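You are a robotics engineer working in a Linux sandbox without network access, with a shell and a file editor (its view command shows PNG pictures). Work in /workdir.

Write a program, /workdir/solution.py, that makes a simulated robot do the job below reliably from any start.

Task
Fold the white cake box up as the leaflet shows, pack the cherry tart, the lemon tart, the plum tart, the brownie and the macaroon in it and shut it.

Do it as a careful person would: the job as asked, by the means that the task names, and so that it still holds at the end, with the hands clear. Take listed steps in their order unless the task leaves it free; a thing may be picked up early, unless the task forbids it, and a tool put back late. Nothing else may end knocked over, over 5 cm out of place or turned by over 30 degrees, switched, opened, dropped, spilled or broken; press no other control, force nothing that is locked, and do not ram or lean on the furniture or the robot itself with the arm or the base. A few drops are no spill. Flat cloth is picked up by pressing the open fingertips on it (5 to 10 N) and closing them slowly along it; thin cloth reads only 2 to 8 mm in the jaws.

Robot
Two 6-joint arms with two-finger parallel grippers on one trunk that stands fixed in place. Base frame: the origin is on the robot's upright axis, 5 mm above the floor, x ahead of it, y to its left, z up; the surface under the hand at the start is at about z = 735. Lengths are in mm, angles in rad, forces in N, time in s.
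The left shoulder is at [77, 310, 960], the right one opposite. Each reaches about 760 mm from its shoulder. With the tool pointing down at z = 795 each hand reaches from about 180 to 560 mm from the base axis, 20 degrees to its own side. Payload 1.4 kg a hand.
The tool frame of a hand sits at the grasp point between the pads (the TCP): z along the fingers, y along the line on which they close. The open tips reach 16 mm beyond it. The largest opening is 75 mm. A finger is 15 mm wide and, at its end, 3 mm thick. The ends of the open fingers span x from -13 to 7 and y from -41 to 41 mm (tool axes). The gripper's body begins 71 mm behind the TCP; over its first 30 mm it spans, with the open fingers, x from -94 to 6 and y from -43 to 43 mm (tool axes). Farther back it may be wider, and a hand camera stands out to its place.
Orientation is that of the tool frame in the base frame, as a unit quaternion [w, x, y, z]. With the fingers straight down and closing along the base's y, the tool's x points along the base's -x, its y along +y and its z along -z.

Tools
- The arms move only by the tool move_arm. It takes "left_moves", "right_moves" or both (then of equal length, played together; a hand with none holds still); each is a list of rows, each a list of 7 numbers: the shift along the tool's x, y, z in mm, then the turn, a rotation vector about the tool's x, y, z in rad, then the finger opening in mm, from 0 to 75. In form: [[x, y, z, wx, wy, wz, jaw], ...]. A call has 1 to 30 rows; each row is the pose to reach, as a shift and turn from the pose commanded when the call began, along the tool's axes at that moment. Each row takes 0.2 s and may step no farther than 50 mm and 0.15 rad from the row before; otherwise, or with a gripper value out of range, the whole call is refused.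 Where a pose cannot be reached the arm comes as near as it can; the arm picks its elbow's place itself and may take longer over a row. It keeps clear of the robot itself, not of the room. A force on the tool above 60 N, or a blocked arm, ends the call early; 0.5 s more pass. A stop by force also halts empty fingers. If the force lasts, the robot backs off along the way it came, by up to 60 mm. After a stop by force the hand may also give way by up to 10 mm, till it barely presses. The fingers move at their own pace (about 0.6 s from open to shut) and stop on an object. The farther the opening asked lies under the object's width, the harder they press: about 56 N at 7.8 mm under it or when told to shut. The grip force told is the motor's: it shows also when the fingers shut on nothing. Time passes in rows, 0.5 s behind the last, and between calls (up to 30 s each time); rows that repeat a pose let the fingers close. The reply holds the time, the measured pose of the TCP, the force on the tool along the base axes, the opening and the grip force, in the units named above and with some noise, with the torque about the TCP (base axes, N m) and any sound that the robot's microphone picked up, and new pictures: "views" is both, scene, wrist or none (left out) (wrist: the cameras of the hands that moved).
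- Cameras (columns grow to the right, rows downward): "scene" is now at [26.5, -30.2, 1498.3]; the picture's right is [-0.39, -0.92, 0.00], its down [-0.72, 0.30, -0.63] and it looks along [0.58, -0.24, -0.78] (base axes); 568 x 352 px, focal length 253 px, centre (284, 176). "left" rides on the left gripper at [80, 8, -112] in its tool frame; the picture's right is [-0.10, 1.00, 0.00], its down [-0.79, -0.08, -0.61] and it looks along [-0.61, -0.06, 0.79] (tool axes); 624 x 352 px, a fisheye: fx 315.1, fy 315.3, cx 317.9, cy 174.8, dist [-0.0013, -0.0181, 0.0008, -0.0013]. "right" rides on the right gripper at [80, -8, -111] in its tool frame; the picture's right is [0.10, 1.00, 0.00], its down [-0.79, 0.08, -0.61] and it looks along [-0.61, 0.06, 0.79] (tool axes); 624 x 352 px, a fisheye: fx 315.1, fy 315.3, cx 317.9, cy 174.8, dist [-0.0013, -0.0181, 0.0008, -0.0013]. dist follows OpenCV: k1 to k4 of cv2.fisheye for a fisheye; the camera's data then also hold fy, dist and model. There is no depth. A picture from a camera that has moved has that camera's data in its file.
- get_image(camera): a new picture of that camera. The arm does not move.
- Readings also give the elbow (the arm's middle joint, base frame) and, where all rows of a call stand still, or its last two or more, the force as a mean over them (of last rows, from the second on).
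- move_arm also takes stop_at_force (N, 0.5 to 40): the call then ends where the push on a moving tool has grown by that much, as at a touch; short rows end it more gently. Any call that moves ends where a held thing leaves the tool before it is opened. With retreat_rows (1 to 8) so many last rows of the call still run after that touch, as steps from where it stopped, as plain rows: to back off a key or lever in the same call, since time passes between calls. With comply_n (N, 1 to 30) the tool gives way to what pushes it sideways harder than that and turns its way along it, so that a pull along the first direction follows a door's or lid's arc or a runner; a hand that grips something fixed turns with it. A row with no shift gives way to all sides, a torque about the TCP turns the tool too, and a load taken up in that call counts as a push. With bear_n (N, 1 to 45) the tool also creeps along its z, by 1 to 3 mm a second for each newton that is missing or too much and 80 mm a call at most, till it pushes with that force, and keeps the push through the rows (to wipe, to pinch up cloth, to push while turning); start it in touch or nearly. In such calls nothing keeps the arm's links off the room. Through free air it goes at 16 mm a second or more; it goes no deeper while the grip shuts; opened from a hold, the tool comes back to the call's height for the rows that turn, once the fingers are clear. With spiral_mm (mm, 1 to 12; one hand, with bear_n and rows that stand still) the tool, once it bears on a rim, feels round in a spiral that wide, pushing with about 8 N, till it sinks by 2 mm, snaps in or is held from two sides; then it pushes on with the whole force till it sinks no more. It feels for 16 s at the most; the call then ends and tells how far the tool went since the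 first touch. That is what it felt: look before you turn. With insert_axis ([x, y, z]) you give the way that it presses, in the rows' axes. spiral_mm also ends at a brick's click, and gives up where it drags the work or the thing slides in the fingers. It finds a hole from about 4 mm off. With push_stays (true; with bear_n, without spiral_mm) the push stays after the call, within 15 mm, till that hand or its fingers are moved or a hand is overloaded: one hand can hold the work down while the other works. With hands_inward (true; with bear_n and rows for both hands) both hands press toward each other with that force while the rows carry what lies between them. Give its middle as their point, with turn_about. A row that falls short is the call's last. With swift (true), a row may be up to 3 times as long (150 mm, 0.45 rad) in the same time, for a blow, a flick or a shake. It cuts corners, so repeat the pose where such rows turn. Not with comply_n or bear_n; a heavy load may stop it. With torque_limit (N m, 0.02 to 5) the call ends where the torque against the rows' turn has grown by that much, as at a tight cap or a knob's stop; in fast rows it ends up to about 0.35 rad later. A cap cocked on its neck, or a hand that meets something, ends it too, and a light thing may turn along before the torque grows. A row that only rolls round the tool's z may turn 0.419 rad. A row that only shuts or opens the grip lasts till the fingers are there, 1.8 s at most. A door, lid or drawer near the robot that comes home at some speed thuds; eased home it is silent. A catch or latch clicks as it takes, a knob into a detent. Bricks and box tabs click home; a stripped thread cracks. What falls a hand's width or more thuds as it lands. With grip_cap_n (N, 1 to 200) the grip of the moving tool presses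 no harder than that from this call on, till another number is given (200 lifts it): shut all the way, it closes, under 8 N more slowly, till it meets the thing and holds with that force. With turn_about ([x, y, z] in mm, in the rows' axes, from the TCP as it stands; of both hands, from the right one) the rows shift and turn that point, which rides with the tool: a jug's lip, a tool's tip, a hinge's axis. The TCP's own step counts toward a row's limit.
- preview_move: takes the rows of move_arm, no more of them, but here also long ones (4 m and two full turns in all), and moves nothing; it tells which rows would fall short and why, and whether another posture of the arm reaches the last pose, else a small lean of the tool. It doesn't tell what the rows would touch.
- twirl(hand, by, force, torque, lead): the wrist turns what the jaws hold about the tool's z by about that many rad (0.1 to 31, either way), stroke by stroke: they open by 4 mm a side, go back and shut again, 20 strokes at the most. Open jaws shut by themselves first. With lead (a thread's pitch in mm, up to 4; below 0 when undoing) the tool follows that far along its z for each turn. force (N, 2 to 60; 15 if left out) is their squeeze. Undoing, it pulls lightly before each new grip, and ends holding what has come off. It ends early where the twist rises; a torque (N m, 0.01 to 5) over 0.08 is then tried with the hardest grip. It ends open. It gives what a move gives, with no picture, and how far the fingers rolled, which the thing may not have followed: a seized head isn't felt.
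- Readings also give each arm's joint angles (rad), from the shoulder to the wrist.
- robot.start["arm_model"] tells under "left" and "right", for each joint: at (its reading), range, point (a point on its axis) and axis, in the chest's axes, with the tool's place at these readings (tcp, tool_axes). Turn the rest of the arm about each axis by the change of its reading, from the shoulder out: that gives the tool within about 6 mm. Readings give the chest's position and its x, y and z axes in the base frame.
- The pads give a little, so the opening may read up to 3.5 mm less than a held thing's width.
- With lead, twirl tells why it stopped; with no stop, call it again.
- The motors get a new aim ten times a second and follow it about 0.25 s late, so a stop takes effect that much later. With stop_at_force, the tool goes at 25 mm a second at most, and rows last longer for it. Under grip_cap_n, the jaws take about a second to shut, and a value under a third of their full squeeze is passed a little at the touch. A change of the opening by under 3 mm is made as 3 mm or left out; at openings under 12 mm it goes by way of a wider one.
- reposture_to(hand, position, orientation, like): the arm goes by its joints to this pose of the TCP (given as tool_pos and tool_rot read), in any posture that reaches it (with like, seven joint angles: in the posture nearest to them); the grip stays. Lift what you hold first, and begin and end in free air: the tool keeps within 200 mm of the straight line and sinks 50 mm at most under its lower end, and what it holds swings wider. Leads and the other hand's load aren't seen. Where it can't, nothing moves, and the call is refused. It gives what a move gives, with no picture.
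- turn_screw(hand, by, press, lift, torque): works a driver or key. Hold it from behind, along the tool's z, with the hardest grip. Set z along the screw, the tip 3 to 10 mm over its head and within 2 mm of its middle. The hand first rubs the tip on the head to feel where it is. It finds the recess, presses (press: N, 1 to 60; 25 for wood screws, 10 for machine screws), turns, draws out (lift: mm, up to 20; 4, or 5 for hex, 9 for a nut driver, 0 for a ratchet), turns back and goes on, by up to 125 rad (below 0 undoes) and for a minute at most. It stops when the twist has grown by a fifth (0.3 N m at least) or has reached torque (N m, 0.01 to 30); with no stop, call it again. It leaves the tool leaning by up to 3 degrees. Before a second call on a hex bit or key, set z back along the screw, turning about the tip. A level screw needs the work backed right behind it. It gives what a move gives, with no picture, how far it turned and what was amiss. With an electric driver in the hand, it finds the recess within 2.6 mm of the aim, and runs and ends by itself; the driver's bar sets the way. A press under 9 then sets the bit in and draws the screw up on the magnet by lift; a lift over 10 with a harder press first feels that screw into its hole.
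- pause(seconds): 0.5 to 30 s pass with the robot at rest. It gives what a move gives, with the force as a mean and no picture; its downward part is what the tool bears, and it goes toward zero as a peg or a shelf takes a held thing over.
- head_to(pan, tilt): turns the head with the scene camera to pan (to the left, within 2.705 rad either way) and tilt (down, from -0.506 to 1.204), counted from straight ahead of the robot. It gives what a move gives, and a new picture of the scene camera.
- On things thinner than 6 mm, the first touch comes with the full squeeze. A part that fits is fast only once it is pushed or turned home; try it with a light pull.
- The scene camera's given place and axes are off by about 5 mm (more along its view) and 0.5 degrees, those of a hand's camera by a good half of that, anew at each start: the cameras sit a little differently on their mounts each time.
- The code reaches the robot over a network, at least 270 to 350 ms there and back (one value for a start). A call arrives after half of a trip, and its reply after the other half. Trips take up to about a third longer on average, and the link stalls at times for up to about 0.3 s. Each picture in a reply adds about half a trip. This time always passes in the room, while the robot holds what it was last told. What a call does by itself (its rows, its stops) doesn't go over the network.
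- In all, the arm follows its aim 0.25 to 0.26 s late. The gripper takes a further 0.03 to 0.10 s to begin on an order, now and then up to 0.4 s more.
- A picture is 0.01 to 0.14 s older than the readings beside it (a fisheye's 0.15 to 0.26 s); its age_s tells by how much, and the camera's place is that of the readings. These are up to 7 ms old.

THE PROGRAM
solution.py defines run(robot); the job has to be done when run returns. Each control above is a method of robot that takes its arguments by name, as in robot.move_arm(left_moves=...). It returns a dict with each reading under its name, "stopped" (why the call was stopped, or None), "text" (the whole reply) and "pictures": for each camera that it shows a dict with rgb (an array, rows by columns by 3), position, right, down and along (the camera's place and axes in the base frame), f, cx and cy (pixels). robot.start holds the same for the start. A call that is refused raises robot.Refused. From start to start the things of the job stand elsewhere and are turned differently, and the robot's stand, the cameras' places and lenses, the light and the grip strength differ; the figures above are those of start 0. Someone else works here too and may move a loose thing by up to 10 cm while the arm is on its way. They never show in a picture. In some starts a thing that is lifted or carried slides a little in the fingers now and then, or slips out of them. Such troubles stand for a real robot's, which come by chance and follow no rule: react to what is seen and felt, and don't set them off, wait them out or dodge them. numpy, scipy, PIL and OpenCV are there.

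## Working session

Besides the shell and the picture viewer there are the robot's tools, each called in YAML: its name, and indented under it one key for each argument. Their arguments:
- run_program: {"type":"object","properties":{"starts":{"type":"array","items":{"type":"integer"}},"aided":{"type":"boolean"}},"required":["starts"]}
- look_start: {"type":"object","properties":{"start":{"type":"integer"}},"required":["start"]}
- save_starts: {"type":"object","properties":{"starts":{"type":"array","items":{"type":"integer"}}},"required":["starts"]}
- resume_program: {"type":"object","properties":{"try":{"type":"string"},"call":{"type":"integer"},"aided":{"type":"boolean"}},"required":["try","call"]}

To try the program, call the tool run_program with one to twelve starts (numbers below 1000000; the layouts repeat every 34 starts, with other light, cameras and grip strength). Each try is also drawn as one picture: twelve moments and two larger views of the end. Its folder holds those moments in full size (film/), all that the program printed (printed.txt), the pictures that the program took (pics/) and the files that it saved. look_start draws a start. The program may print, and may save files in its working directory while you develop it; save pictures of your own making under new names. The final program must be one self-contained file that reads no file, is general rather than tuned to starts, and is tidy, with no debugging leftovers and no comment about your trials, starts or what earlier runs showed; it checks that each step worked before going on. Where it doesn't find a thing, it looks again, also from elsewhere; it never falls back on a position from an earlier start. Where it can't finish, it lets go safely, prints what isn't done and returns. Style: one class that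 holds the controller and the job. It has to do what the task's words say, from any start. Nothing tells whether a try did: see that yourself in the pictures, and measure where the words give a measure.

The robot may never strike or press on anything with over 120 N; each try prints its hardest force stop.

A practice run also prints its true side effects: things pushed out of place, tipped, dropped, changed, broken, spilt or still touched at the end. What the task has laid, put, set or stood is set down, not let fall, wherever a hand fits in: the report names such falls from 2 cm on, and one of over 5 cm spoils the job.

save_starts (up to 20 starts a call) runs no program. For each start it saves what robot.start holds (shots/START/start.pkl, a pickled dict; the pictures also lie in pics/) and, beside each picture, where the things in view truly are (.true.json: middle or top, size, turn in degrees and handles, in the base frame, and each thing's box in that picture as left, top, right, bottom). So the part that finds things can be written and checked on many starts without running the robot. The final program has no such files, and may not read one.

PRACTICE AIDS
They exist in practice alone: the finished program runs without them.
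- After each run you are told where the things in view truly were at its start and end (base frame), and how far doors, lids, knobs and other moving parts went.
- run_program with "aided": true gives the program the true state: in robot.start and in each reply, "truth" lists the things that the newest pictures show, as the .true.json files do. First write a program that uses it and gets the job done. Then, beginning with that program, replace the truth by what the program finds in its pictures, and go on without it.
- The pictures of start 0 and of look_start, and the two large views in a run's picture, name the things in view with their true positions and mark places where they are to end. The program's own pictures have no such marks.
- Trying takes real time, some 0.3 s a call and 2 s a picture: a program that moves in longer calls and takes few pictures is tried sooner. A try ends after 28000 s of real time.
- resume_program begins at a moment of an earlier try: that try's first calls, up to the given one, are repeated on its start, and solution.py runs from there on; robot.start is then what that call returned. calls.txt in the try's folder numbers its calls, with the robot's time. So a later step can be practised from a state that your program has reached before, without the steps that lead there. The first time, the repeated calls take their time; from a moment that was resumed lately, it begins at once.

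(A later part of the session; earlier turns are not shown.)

```bash
cd /workdir; cat > dev/e_pr.py <<'P'
def prise2(self,name,stance,light=9,firm_cap=22,cut=3.,step=3,press=30,share=.25):
    above, ((_, width, start), *path), at = self.approach(name, stance, 90)
    hand, gentle, spare = stance.hand, name == 'top', at.args[2] - 6
    pressing = partial(at, jaw=75, press=press, share=.5)
    self.move(**{hand: [above, at(HEEL, 75, 10), at(HEEL, 75, 2)._replace(speed=30), pressing(HEEL)]}, speed=100)
    first = self.level_on(hand, pressing, self.crease(name)[:3, 0])
    a = [pressing(first + cut * part, share=.5 - (.5-share) * part)._replace(jaw=width - spare) for part in np.linspace(-1, 1, 11).clip(0)]
    b = [pressing(first + cut + 10 * part, share=share,jaw=width)._replace(jaw=width - spare) for part in np.linspace(-.2, 1, 18).clip(0)]
    out=[]
    for ways,g,k in ((a,light,99),(b,firm_cap,step)):
        for i in range(0,len(ways),k):
            r=self.move(**{hand: ways[i:i+k]}, speed=20, grip=g,views='wrist'); out.append(f"{r[hand+'_gripper_width']:.0f}g{r[hand+'_grasp_force']:.0f}F{r[hand+'_ft_force'][2]:.0f}:{self.truth[name]['now']:.0f}")
            if r[hand+'_grasp_force']<1: break
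    reply=self.unbend(hand,at,65); self.see(reply,name)
    self.say('PR',light,firm_cap,press,share,*out,'>',self.truth[name]['now'])
def exp(s):
    for k in (dict(firm_cap=14),dict(firm_cap=16),dict(firm_cap=18),dict(firm_cap=20),dict(firm_cap=22,press=40),dict(firm_cap=26,press=46)):
        try: prise2(s,'sideR',Stance('right',1,50,22),**k)
        except Trouble as t: s.say('PR',t); s.let_go()
P
dev/mk.sh dev/e_pr.py runs/135_start50 12
```

```text
(no output)
```

resume_program:
  try: "135_start50"
  call: 12
  aided: true

```text
start 50: the program ran to its end; ended at 211 s after 77 calls; force stops 0; side effects: none; picture: runs/141_start50/film.png
truly, at the start (base frame, mm): white cake box middle [495.0, -22.0, 750.0], turned -178.0 degrees; cherry tart middle [531.0, 290.0, 771.0], turned -25.0 degrees; white cake box inside top [495.0, -24.0, 751.0], turned -178.0 degrees; lemon tart middle [459.0, 325.0, 771.0], turned 12.0 degrees; plum tart middle [388.0, 360.0, 771.0], turned 49.0 degrees; brownie middle [532.0, 373.0, 772.0], turned -17.0 degrees; macaroon middle [451.0, 412.0, 773.0], turned -25.0 degrees; white cake box right side middle [378.0, -26.0, 750.0], turned to 0.0 degrees (shut 90.0, open 0.0); white cake box right front ear middle [374.0, 83.0, 750.0], turned to 0.0 degrees (shut 90.0, open 0.0); white cake box right back ear middle [382.0, -133.0, 750.0], turned to 0.0 degrees (shut 90.0, open 0.0); white cake box front wall middle [491.0, 85.0, 750.0], turned to -0.0 degrees (shut 90.0, open 0.0); white cake box wall top middle [490.0, 109.0, 750.0], turned to -0.0 degrees (shut 90.0, open 0.0); white cake box inner wall middle [489.0, 132.0, 750.0], turned to 0.0 degrees (shut 90.0, open 0.0); cooling board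 middle [475.0, 359.0, 754.0], turned 65.0 degrees; white cake box back wall middle [499.0, -129.0, 750.0], turned to -0.0 degrees (shut 90.0, open 0.0); white cake box right lid wing middle [395.0, -238.0, 750.0], turned to 0.0 degrees (shut 90.0, open 0.0)
truly, at the end (base frame, mm): white cake box middle [468.0, -133.0, 750.0], turned -178.0 degrees; cherry tart middle [531.0, 290.0, 771.0], turned -25.0 degrees; white cake box inside top [468.0, -135.0, 752.0], turned -178.0 degrees; lemon tart middle [459.0, 325.0, 771.0], turned 12.0 degrees; plum tart middle [388.0, 360.0, 771.0], turned 49.0 degrees; brownie middle [532.0, 373.0, 772.0], turned -17.0 degrees; macaroon middle [451.0, 412.0, 773.0], turned -25.0 degrees; white cake box right lid wing middle [369.0, -350.0, 750.0], turned to 0.0 degrees (shut 90.0, open 0.0); white cake box lid flap middle [481.0, -440.0, 750.0], turned to 0.0 degrees (shut 90.0, open 0.0); white cake box right back ear middle [355.0, -245.0, 750.0], turned to 0.1 degrees (shut 90.0, open 0.0); white cake box lid middle [476.0, -342.0, 750.0], turned to 0.0 degrees (shut 90.0, open 0.0); cooling board middle [475.0, 359.0, 754.0], turned 65.0 degrees; white cake box back wall middle [472.0, -240.0, 750.0], turned to -0.0 degrees (shut 90.0, open 0.0); white cake box right side middle [351.0, -138.0, 750.0], turned to 0.0 degrees (shut 90.0, open 0.0); white cake box left lid wing middle [584.0, -340.0, 750.0], turned to 0.0 degrees (shut 90.0, open 0.0)
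truly, parts that move: white cake box right side turns from 90 (shut) to 0 (open) degrees: 0 at the start, 0 to 12.2 on the way, 0 at the end; white cake box right front ear turns from 90 (shut) to 0 (open) degrees: 0 at the start, 0 to 0 on the way, 0 at the end; white cake box right back ear turns from 90 (shut) to 0 (open) degrees: 0 at the start, 0 to 0.1 on the way, 0.1 at the end; white cake box front wall turns from 90 (shut) to 0 (open) degrees: -0 at the start, -0 to 0.2 on the way, 0.1 at the end; white cake box wall top turns from 90 (shut) to 0 (open) degrees: -0 at the start, -0 to -0 on the way, -0 at the end; white cake box inner wall turns from 90 (shut) to 0 (open) degrees: 0 at the start, 0 to 0 on the way, -0 at the end; white cake box back wall turns from 90 (shut) to 0 (open) degrees: -0 at the start, -0 to -0 on the way, -0 at the end; white cake box right lid wing turns from 90 (shut) to 0 (open) degrees: 0 at the start, 0 to 0 on the way, 0 at the end
```

```bash
cd /workdir; grep -E "PR|EXC|level|!!" runs/141_start50/notes.txt
```

```text
 18   level -3.0 P30 10,10,10,9,3
 24 PR 9 14 30 0.25 62g6F31:4 61g12F30:4 61g12F32:6 61g11F32:9 46g0F31:0 > 0.1
 30   level -3.0 P30 11,9,10,7,2
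 36 PR 9 16 30 0.25 62g9F30:4 61g13F30:4 61g12F33:7 61g11F33:9 47g0F31:0 > 0.0
 47   level -4.5 P30 -11,-11,-12,-10,-11,-11,-11,-12,-11,-10
 54 PR 9 18 30 0.25 58g5F32:2 55g14F31:4 54g14F34:6 52g14F32:9 50g13F33:11 47g0F32:-0 > 0.1
 65   level -4.5 P30 -11,-10,-10,-11,-11,-11,-11,-10,-10,-11
 71 PR 9 20 30 0.25 55g6F33:3 51g14F32:4 49g13F33:6 49g12F34:9 47g0F32:-0 > 0.1
 77   level -3.0 P40 13,11,12,8,4
 84 PR 9 22 40 0.25 65g8F40:2 65g17F40:3 65g17F42:6 64g18F40:9 64g18F40:12 57g0F42:0 > 0.0
 85 !! stopped in row 12 (right hand): the arm was blocked (hand on something outs prise2
 85 PR a move ended early (stopped in row 12 (right hand): the arm was blocked (hand on something outside); the commanded pose is now the measured one)
```

```bash
cd /workdir; cat > dev/e_pr.py <<'P'
def prise2(self,name,stance,light=9,firm_cap=22,cut=3.,step=3,press=30,share=.25,shove=0,n=18):
    above, ((_, width, start), *path), at = self.approach(name, stance, 90)
    hand, gentle, spare = stance.hand, name == 'top', at.args[2] - 6
    pressing = partial(at, jaw=75, press=press, share=.5)
    self.move(**{hand: [above, at(HEEL, 75, 10), at(HEEL, 75, 2)._replace(speed=30), pressing(HEEL)]}, speed=100)
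    first = self.level_on(hand, pressing, self.crease(name)[:3, 0])
    out=self.crease(name)[:3,1]
    def shoved(way,f): return way._replace(push=way.push+np.r_[-f*out,np.cross(way.pose[:3,:3]@TIP,-f*out)])
    a = [shoved(pressing(first + cut * part, share=.5 - (.5-share) * part)._replace(jaw=width - spare),shove*part) for part in np.linspace(-1, 1, 11).clip(0)]
    b = [shoved(pressing(first + cut + 16 * part, share=share,jaw=width)._replace(jaw=width - spare),shove) for part in np.r_[0,0,np.linspace(0, 1, n)]]
    out=[]
    for ways,g,k in ((a,light,99),(b,firm_cap,step)):
        for i in range(0,len(ways),k):
            r=self.move(**{hand: ways[i:i+k]}, speed=60, grip=g,views='wrist'); out.append(f"{r[hand+'_gripper_width']:.0f}g{r[hand+'_grasp_force']:.0f}F{r[hand+'_ft_force'][2]:.0f}:{self.truth[name]['now']:.0f}")
            if r[hand+'_grasp_force']<1: break
    e=(self.aim[hand]-self.joints(hand)); d=gap(self.read_tool(hand),self.forward(hand,self.aim[hand])[0])
    reply=self.unbend(hand,at,65); self.see(reply,name)
    self.say('PR',firm_cap,press,shove,n,*out,'>',self.truth[name]['now'],self.truth['white cake box']['centre'][0],(100*e).round(),d[:3].round())
def exp(s):
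    for k in (dict(firm_cap=16,n=5),dict(firm_cap=22,press=40,n=5),dict(firm_cap=20,shove=4,n=8),dict(firm_cap=25,press=40,shove=5,n=8)):
        try: prise2(s,'sideR',Stance('right',1,50,22),step=99,**k)
        except Trouble as t: s.say('PR',t); s.let_go()
P
dev/mk.sh dev/e_pr.py runs/135_start50 12
```

```text
(no output)
```

resume_program:
  try: "135_start50"
  call: 12
  aided: true

```text
start 50: the program ran to its end; ended at 160 s after 46 calls; force stops 0; side effects: none; picture: runs/142_start50/film.png
truly, at the start (base frame, mm): white cake box middle [495.0, -22.0, 750.0], turned -178.0 degrees; cherry tart middle [531.0, 290.0, 771.0], turned -25.0 degrees; white cake box inside top [495.0, -24.0, 751.0], turned -178.0 degrees; lemon tart middle [459.0, 325.0, 771.0], turned 12.0 degrees; plum tart middle [388.0, 360.0, 771.0], turned 49.0 degrees; brownie middle [532.0, 373.0, 772.0], turned -17.0 degrees; macaroon middle [451.0, 412.0, 773.0], turned -25.0 degrees; white cake box right side middle [378.0, -26.0, 750.0], turned to 0.0 degrees (shut 90.0, open 0.0); white cake box right front ear middle [374.0, 83.0, 750.0], turned to 0.0 degrees (shut 90.0, open 0.0); white cake box right back ear middle [382.0, -133.0, 750.0], turned to 0.0 degrees (shut 90.0, open 0.0); white cake box front wall middle [491.0, 85.0, 750.0], turned to -0.0 degrees (shut 90.0, open 0.0); white cake box wall top middle [490.0, 109.0, 750.0], turned to -0.0 degrees (shut 90.0, open 0.0); white cake box inner wall middle [489.0, 132.0, 750.0], turned to 0.0 degrees (shut 90.0, open 0.0); cooling board middle [475.0, 359.0, 754.0], turned 65.0 degrees; white cake box back wall middle [499.0, -129.0, 750.0], turned to -0.0 degrees (shut 90.0, open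 0.0); white cake box right lid wing middle [395.0, -238.0, 750.0], turned to 0.0 degrees (shut 90.0, open 0.0)
truly, at the end (base frame, mm): white cake box middle [470.0, -134.0, 750.0], turned -178.0 degrees; cherry tart middle [531.0, 290.0, 771.0], turned -25.0 degrees; white cake box inside top [470.0, -136.0, 752.0], turned -178.0 degrees; lemon tart middle [459.0, 325.0, 771.0], turned 12.0 degrees; plum tart middle [388.0, 360.0, 771.0], turned 49.0 degrees; brownie middle [532.0, 373.0, 772.0], turned -17.0 degrees; macaroon middle [451.0, 412.0, 773.0], turned -25.0 degrees; white cake box right side middle [353.0, -137.0, 754.0], turned to 11.7 degrees (shut 90.0, open 0.0); white cake box right front ear middle [350.0, -29.0, 754.0], turned to 0.0 degrees (shut 90.0, open 0.0); white cake box front wall middle [467.0, -27.0, 750.0], turned to 0.1 degrees (shut 90.0, open 0.0); white cake box wall top middle [466.0, -3.0, 750.0], turned to -0.0 degrees (shut 90.0, open 0.0); white cake box right back ear middle [356.0, -244.0, 754.0], turned to 0.1 degrees (shut 90.0, open 0.0); white cake box inner wall middle [466.0, 20.0, 750.0], turned to -0.0 degrees (shut 90.0, open 0.0); white cake box back wall middle [473.0, -241.0, 750.0], turned to -0.0 degrees (shut 90.0, open 0.0); white cake box left side middle [587.0, -131.0, 750.0], turned to 0.1 degrees (shut 90.0, open 0.0); white cake box left front ear middle [584.0, -22.0, 750.0], turned to 0.0 degrees (shut 90.0, open 0.0)
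truly, parts that move: white cake box right side turns from 90 (shut) to 0 (open) degrees: 0 at the start, 0 to 32.1 on the way, 11.7 at the end; white cake box right front ear turns from 90 (shut) to 0 (open) degrees: 0 at the start, 0 to 0 on the way, 0 at the end; white cake box right back ear turns from 90 (shut) to 0 (open) degrees: 0 at the start, 0 to 0.1 on the way, 0.1 at the end; white cake box front wall turns from 90 (shut) to 0 (open) degrees: -0 at the start, -0 to 0.2 on the way, 0.1 at the end; white cake box wall top turns from 90 (shut) to 0 (open) degrees: -0 at the start, -0 to -0 on the way, -0 at the end; white cake box inner wall turns from 90 (shut) to 0 (open) degrees: 0 at the start, 0 to 0 on the way, -0 at the end; white cake box back wall turns from 90 (shut) to 0 (open) degrees: -0 at the start, -0 to -0 on the way, -0 at the end; white cake box right lid wing turns from 90 (shut) to 0 (open) degrees: 0 at the start, 0 to 0 on the way, 0 at the end
```

```bash
cd /workdir; grep -E "PR|EXC|level|!!" runs/142_start50/notes.txt
```

```text
 18   level -3.0 P30 10,10,9,10,1
 21 PR 16 30 0 5 64g6F32:3 46g0F30:0 > 0.0 471.0 [-1. 15.  7. -4.  9. -1.] [-36. -42. -62.]
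 27   level -3.0 P40 12,11,11,10,3
 30 PR 22 40 0 5 65g6F41:2 49g0F42:0 > 0.0 467.0 [-2. 20.  9. -5. 12. -1.] [-52. -59. -80.]
 41   level -4.5 P30 -11,-11,-12,-11,-10,-10,-11,-11,-11,-11
 44 PR 20 30 4 8 67g9F31:0 58g11F30:26 > 7.3 469.0 [ -3.  14.   5. -14.  12.  -2.] [ -2. -35. -63.]
 55   level -4.5 P40 -15,-15,-15,-14,-17,-16,-15,-15,-15,-15
 58 PR 25 40 5 8 68g7F42:7 50g12F39:32 > 11.7 470.0 [ -3.  18.   8. -19.  18.  -4.] [ -4. -50. -83.]
```

```bash
cd /workdir; ls -d runs/*_start19 | tr '\n' ' '; python3 dev/mv.py 124_19 128_19 131_19 134_17 131_13 131_3; for r in 124_19 131_19 134_17; do python3 dev/fl.py $r | grep -v "^front" | sed -E 's/ \((-?[0-9.]+)( P24)? [0-9-]+:[0-9-]+\)/ (\1\2)/g' | cut -c1-150; done
```

```text
runs/086_start19 runs/090_start19 runs/095_start19 runs/096_start19 runs/099_start19 runs/100_start19 runs/120_start19 runs/123_start19 runs/124_start19 runs/128_start19 runs/131_start19 124_19  sR:P-1,3,4,4 sL:P64,P10*,4*,22*,-1*,0* tp:P2*,5*,3*,11*,7* ft:4*,3*,0*,0*
128_19  sR:P-1,1,8,3* sL:P-1*,2*,0*,-4* tp:P2*,1*,3*,8*,7* ft:6*,4*,3*,0* wR:P-3*,21*,2* wL:P-3*,15*,-2* fp:P-7*,-4*
131_19  sR:P1,1,5,0*,-9* sL:P0*,3*,-1*,-5*,-2*,-2*,0* tp:P2*,4*,3*,4*,7*,5* ft:5*,2*,3*,0* wR:P-2*,18*,4* wL:P0*,7*,-1*,-1* fp:P-6*,3*
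134_17  sL:P-2,14,1,0,1 sR:P-2,-3,4,1,0*,0*,0* tp:P1*,0*,0*,0*,0*,1*,0* ft:0*,0*,0*,0*,-1* wR:P-3*,3*,0* wL:P-1*,0*,0*,1* fp:P-4*,P-1*,0*
131_13  sL:P0,18,0,0,0 sR:P-6,0,1,0*,0*,0* tp:P0*,0*,2*,1*,0* ft:-1*,0*,0*,0*,0* wR:P-3*,2*,0* wL:P-5*,14*,0* fp:P-6*,0*
131_3  sL:P-4,0,0,0,0 sR:P-3,0,0,0,0 tp:P0,0,0,0,0,0 ft:0,0,0 wR:P-2,1,0 wL:P-2,0,0 fp:P-4,0,0*
t19
sideR 8 r+1/0/0) (-3.7)w61g16>10>31>76>82
sideL 26 r+1/25/0) (-3.0)w63g17>0 (-3.0)w50g11>10>28>42>76>80
top 100 r+1/0/0 (-1.6 P24)w60g10>13>20>28>35>67
t19
sideR 8 r+1/0/0) (-3.0)w62g17>8>29>47>79>87
sideL 30 r-1/50/22) (-2.3)w67g17>10>31>42>76>80>83>83
top 98 r+1/0/0 (-2.3 P24)w59g9>12>19>24>31>37>69
wingR 150 r+1/25/0 (-3.0)w61g16>13>41>97
wingL 165 r+1/0/0 (-2.3)w63g17>16>41>86>98
flap 186 r-1/0/0 (-3.7)w62g16>18>62
t17
sideL 7 r+1/0/0) (-2.3)w63g18>11>29>75>82>82
sideR 34 r-1/-25/0) (-2.3 P24)w61g18>10>27>41>45>77>81>82
top 98 r+1/0/0 (-3.7 P24)w60g8>15>23>25>27>31>36>66
wingR 175 r-1/0/0 (-3.0)w62g18>15>39>93
wingL 190 r-1/0/0 (-2.3)w65g20>30>71>80>99
flap 210 r-1/25/0 (-2.3)w64g19>3 (-2.3)w57g15>15>56
```

```bash
cd /workdir; grep -n "slippery" dev/p[0-9]*.py | cut -c1-60; python3 - <<'P'
p='dev/p4_fold.py'; s=open(p).read()
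def rep(a,b):
    global s
    assert s.count(a)==1,a
    s=s.replace(a,b)
rep('''    def astride(self, frame, stance, inset, tilt, jaw, height=0., press=0., share=0.):
        """The inner fingertip on the card inside a crease, the outer one beyond it, where it bears a share of the press."""
        way = self.fingertip(frame, stance, (-inset - 2.5, CARD + height), tilt, jaw, (0, -press), -jaw / 2 - 2.5)''',
'''    def astride(self, frame, stance, inset, tilt, jaw, height=0., press=0., share=0., shove=0.):
        """The inner fingertip on the card inside a crease, the outer one beyond it, where it bears a share of the press."""
        way = self.fingertip(frame, stance, (-inset - 2.5, CARD + height), tilt, jaw, (-shove, -press), -jaw / 2 - 2.5)''')
a=s.index("        The top of the front wall is pinched gently"); b=s.index("    def bend(self")
s=s[:a]+'''        The pinch is light till the inner fingertip bears all of the press. On the top of the front wall it stays light,
        or the crease next to it would bend in its stead.
        """
        above, ((_, width, start), *path), at = self.approach(name, stance, 90)
        hand, gentle = stance.hand, name == 'top'
        firm = not gentle and self.off_trunk(hand, at(HEEL, 75, press=PRESS + 6, share=.5)) > 2
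        pressing = partial(at, jaw=75, press=PRESS + 6 * firm, share=.5)
        self.move(**{hand: [above, at(HEEL, 75, 10), at(HEEL, 75, 2)._replace(speed=30), pressing(HEEL)]}, speed=100)
        first = self.level_on(hand, pressing, self.crease(name)[:3, 0])
        ways = [pressing(first + 6.5 * part, share=.5 - .2 * part, shove=self.shove * min(2.5 * part, 1))
                for part in np.linspace(-.25, 1, 21).clip(0) ** 1.5]
        path = [point for point in path if first + 7 < point[0] and (gentle or point[0] < 17)]
        ways += [pressing(tilt, jaw=jaw, share=.35 * (1 - tilt / TILT), shove=self.shove) for tilt, jaw, _ in path]
        ways = [way._replace(jaw=width - at.args[2] + 8) for way in ways]
        pinch = min(7.5 + misses, 12) if gentle else (22, 19.5, 24, 17)[(misses + (self.shove > 0 and not misses)) % 4]
        self.move(**{hand: ways[:14]}, speed=20, grip=min(pinch, 10))
        self.move(**{hand: ways[13:14] + ways[13:]}, speed=25, grip=pinch)
        return path[-1][2] - start + self.angle(name), at

'''+s[b:]
rep("share=-.25 * self.slippery)","shove=min(self.shove, 0) / 2)")
rep('''        """Lets a bent flap go, rises and takes pictures."""
        self.slippery |= np.linalg.norm(gap(self.tool(hand), self.goal[hand].pose)[:2]) > 16
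''','''        """Lets a bent flap go, rises and takes pictures."""
''')
rep('''        """Strokes a flap till it is seen to rest steeply enough."""''','''        """Strokes a flap till it is seen to rest steeply enough.

        Where the card slips on the fingers, they shove it inward, so that the table takes some of the pinch;
        where it slips on the table, they hold it back.
        """''')
rep('''            reply = self.unbend(stance.hand, at, 90 if name == 'front' else 65)
''','''            drift = gap(self.tool(stance.hand), self.goal[stance.hand].pose)[:3] @ self.crease(name)[:3, 1]
            reply = self.unbend(stance.hand, at, 90 if name == 'front' else 65)
''')
rep('''            if self.juts_out():
                break
        if self.angle(name) < enough:
            raise Trouble('a flap''','''            if drift > 18 or self.angle(name) < FLAT - 2:
                self.shove = np.clip(self.shove + (-3 if drift > 18 else 3), -3, 4.5)
            if self.juts_out():
                break
        if self.angle(name) < enough:
            raise Trouble('a flap''')
open(p,'w').write(s)
p='dev/p1_arm.py'; s=open(p).read(); rep("self.slippery = False","self.shove = 0."); open(p,'w').write(s)
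p='dev/dbg.py'; s=open(p).read()
rep("""d=np.linalg.norm(gap(s.tool(h),s.goal[h].pose)[:2]); d>15 and s.say(f'  drift {d:.0f}')""","""d=gap(s.tool(h),s.goal[h].pose)[:3]@a[0].args[0][:3,1]; abs(d)>12 and s.say(f'  drift {d:.0f}')""")
rep("""P{-make(0).push[2]:.0f}',""","""P{-make(0).push[2]:.0f}'+f's{s.shove:g}'*bool(s.shove),""")
open(p,'w').write(s)
p='dev/fl.py'; s=open(p).read()
rep(r"P(\d+) (\S+)",r"P(\S+) (\S+)")
rep("""out+=f' ({m[1]} P{m[2]} {M[0]}:{M[-1]})'.replace(' P30','')""","""out+=f' ({m[1]}P{m[2]})'.replace('P30','').replace('-3.0','').replace('-2.3','')
        m=re.search(r'drift (\\S+)',l)
        if m: out+='d'+m[1]""")
open(p,'w').write(s)
P
cat > dev/e_pr.py <<'P'
def exp(s):
    FOLDS.update(top=(135,15,15),wing=(165,9,9),flap=(112,9,9),side=(163,72,72))
    all_=s.steps
    s.steps=lambda:[st for i,st in enumerate(all_()) if i in (0,1,6,9,10,11)]
    s.work()
P
dev/mk.sh dev/e_pr.py; W=300 dev/fk.sh 50 19
```

```text
dev/p1_arm.py:25:        self.slippery = False
dev/p4_fold.py:125:        The table helps to take the pinch
dev/p4_fold.py:128:        hand, gentle, spare, relief = sta
dev/p4_fold.py:150:            way = at(tilt, jaw, press=PRE
dev/p4_fold.py:157:        self.slippery |= np.linalg.norm(g
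== 50:  4 DRAG [501.4 -21.4 182. ] -> [484. 48.3 182. ]; 26 SLIDE [484. 48.3 182. ] -> [445. 50. 193.]; 67 SLIDE [445. 50. 193.] -> [535. -75. 169.]; 87 SLIDE [535. -75. 169.] -> [460. -50. 169.];123 END t 323 cpu 19;
== 19:  59 SLIDE [ 480.9 -250.1 157.9] -> [ 415. -175. 193.];111 END t 266 cpu 4;
```

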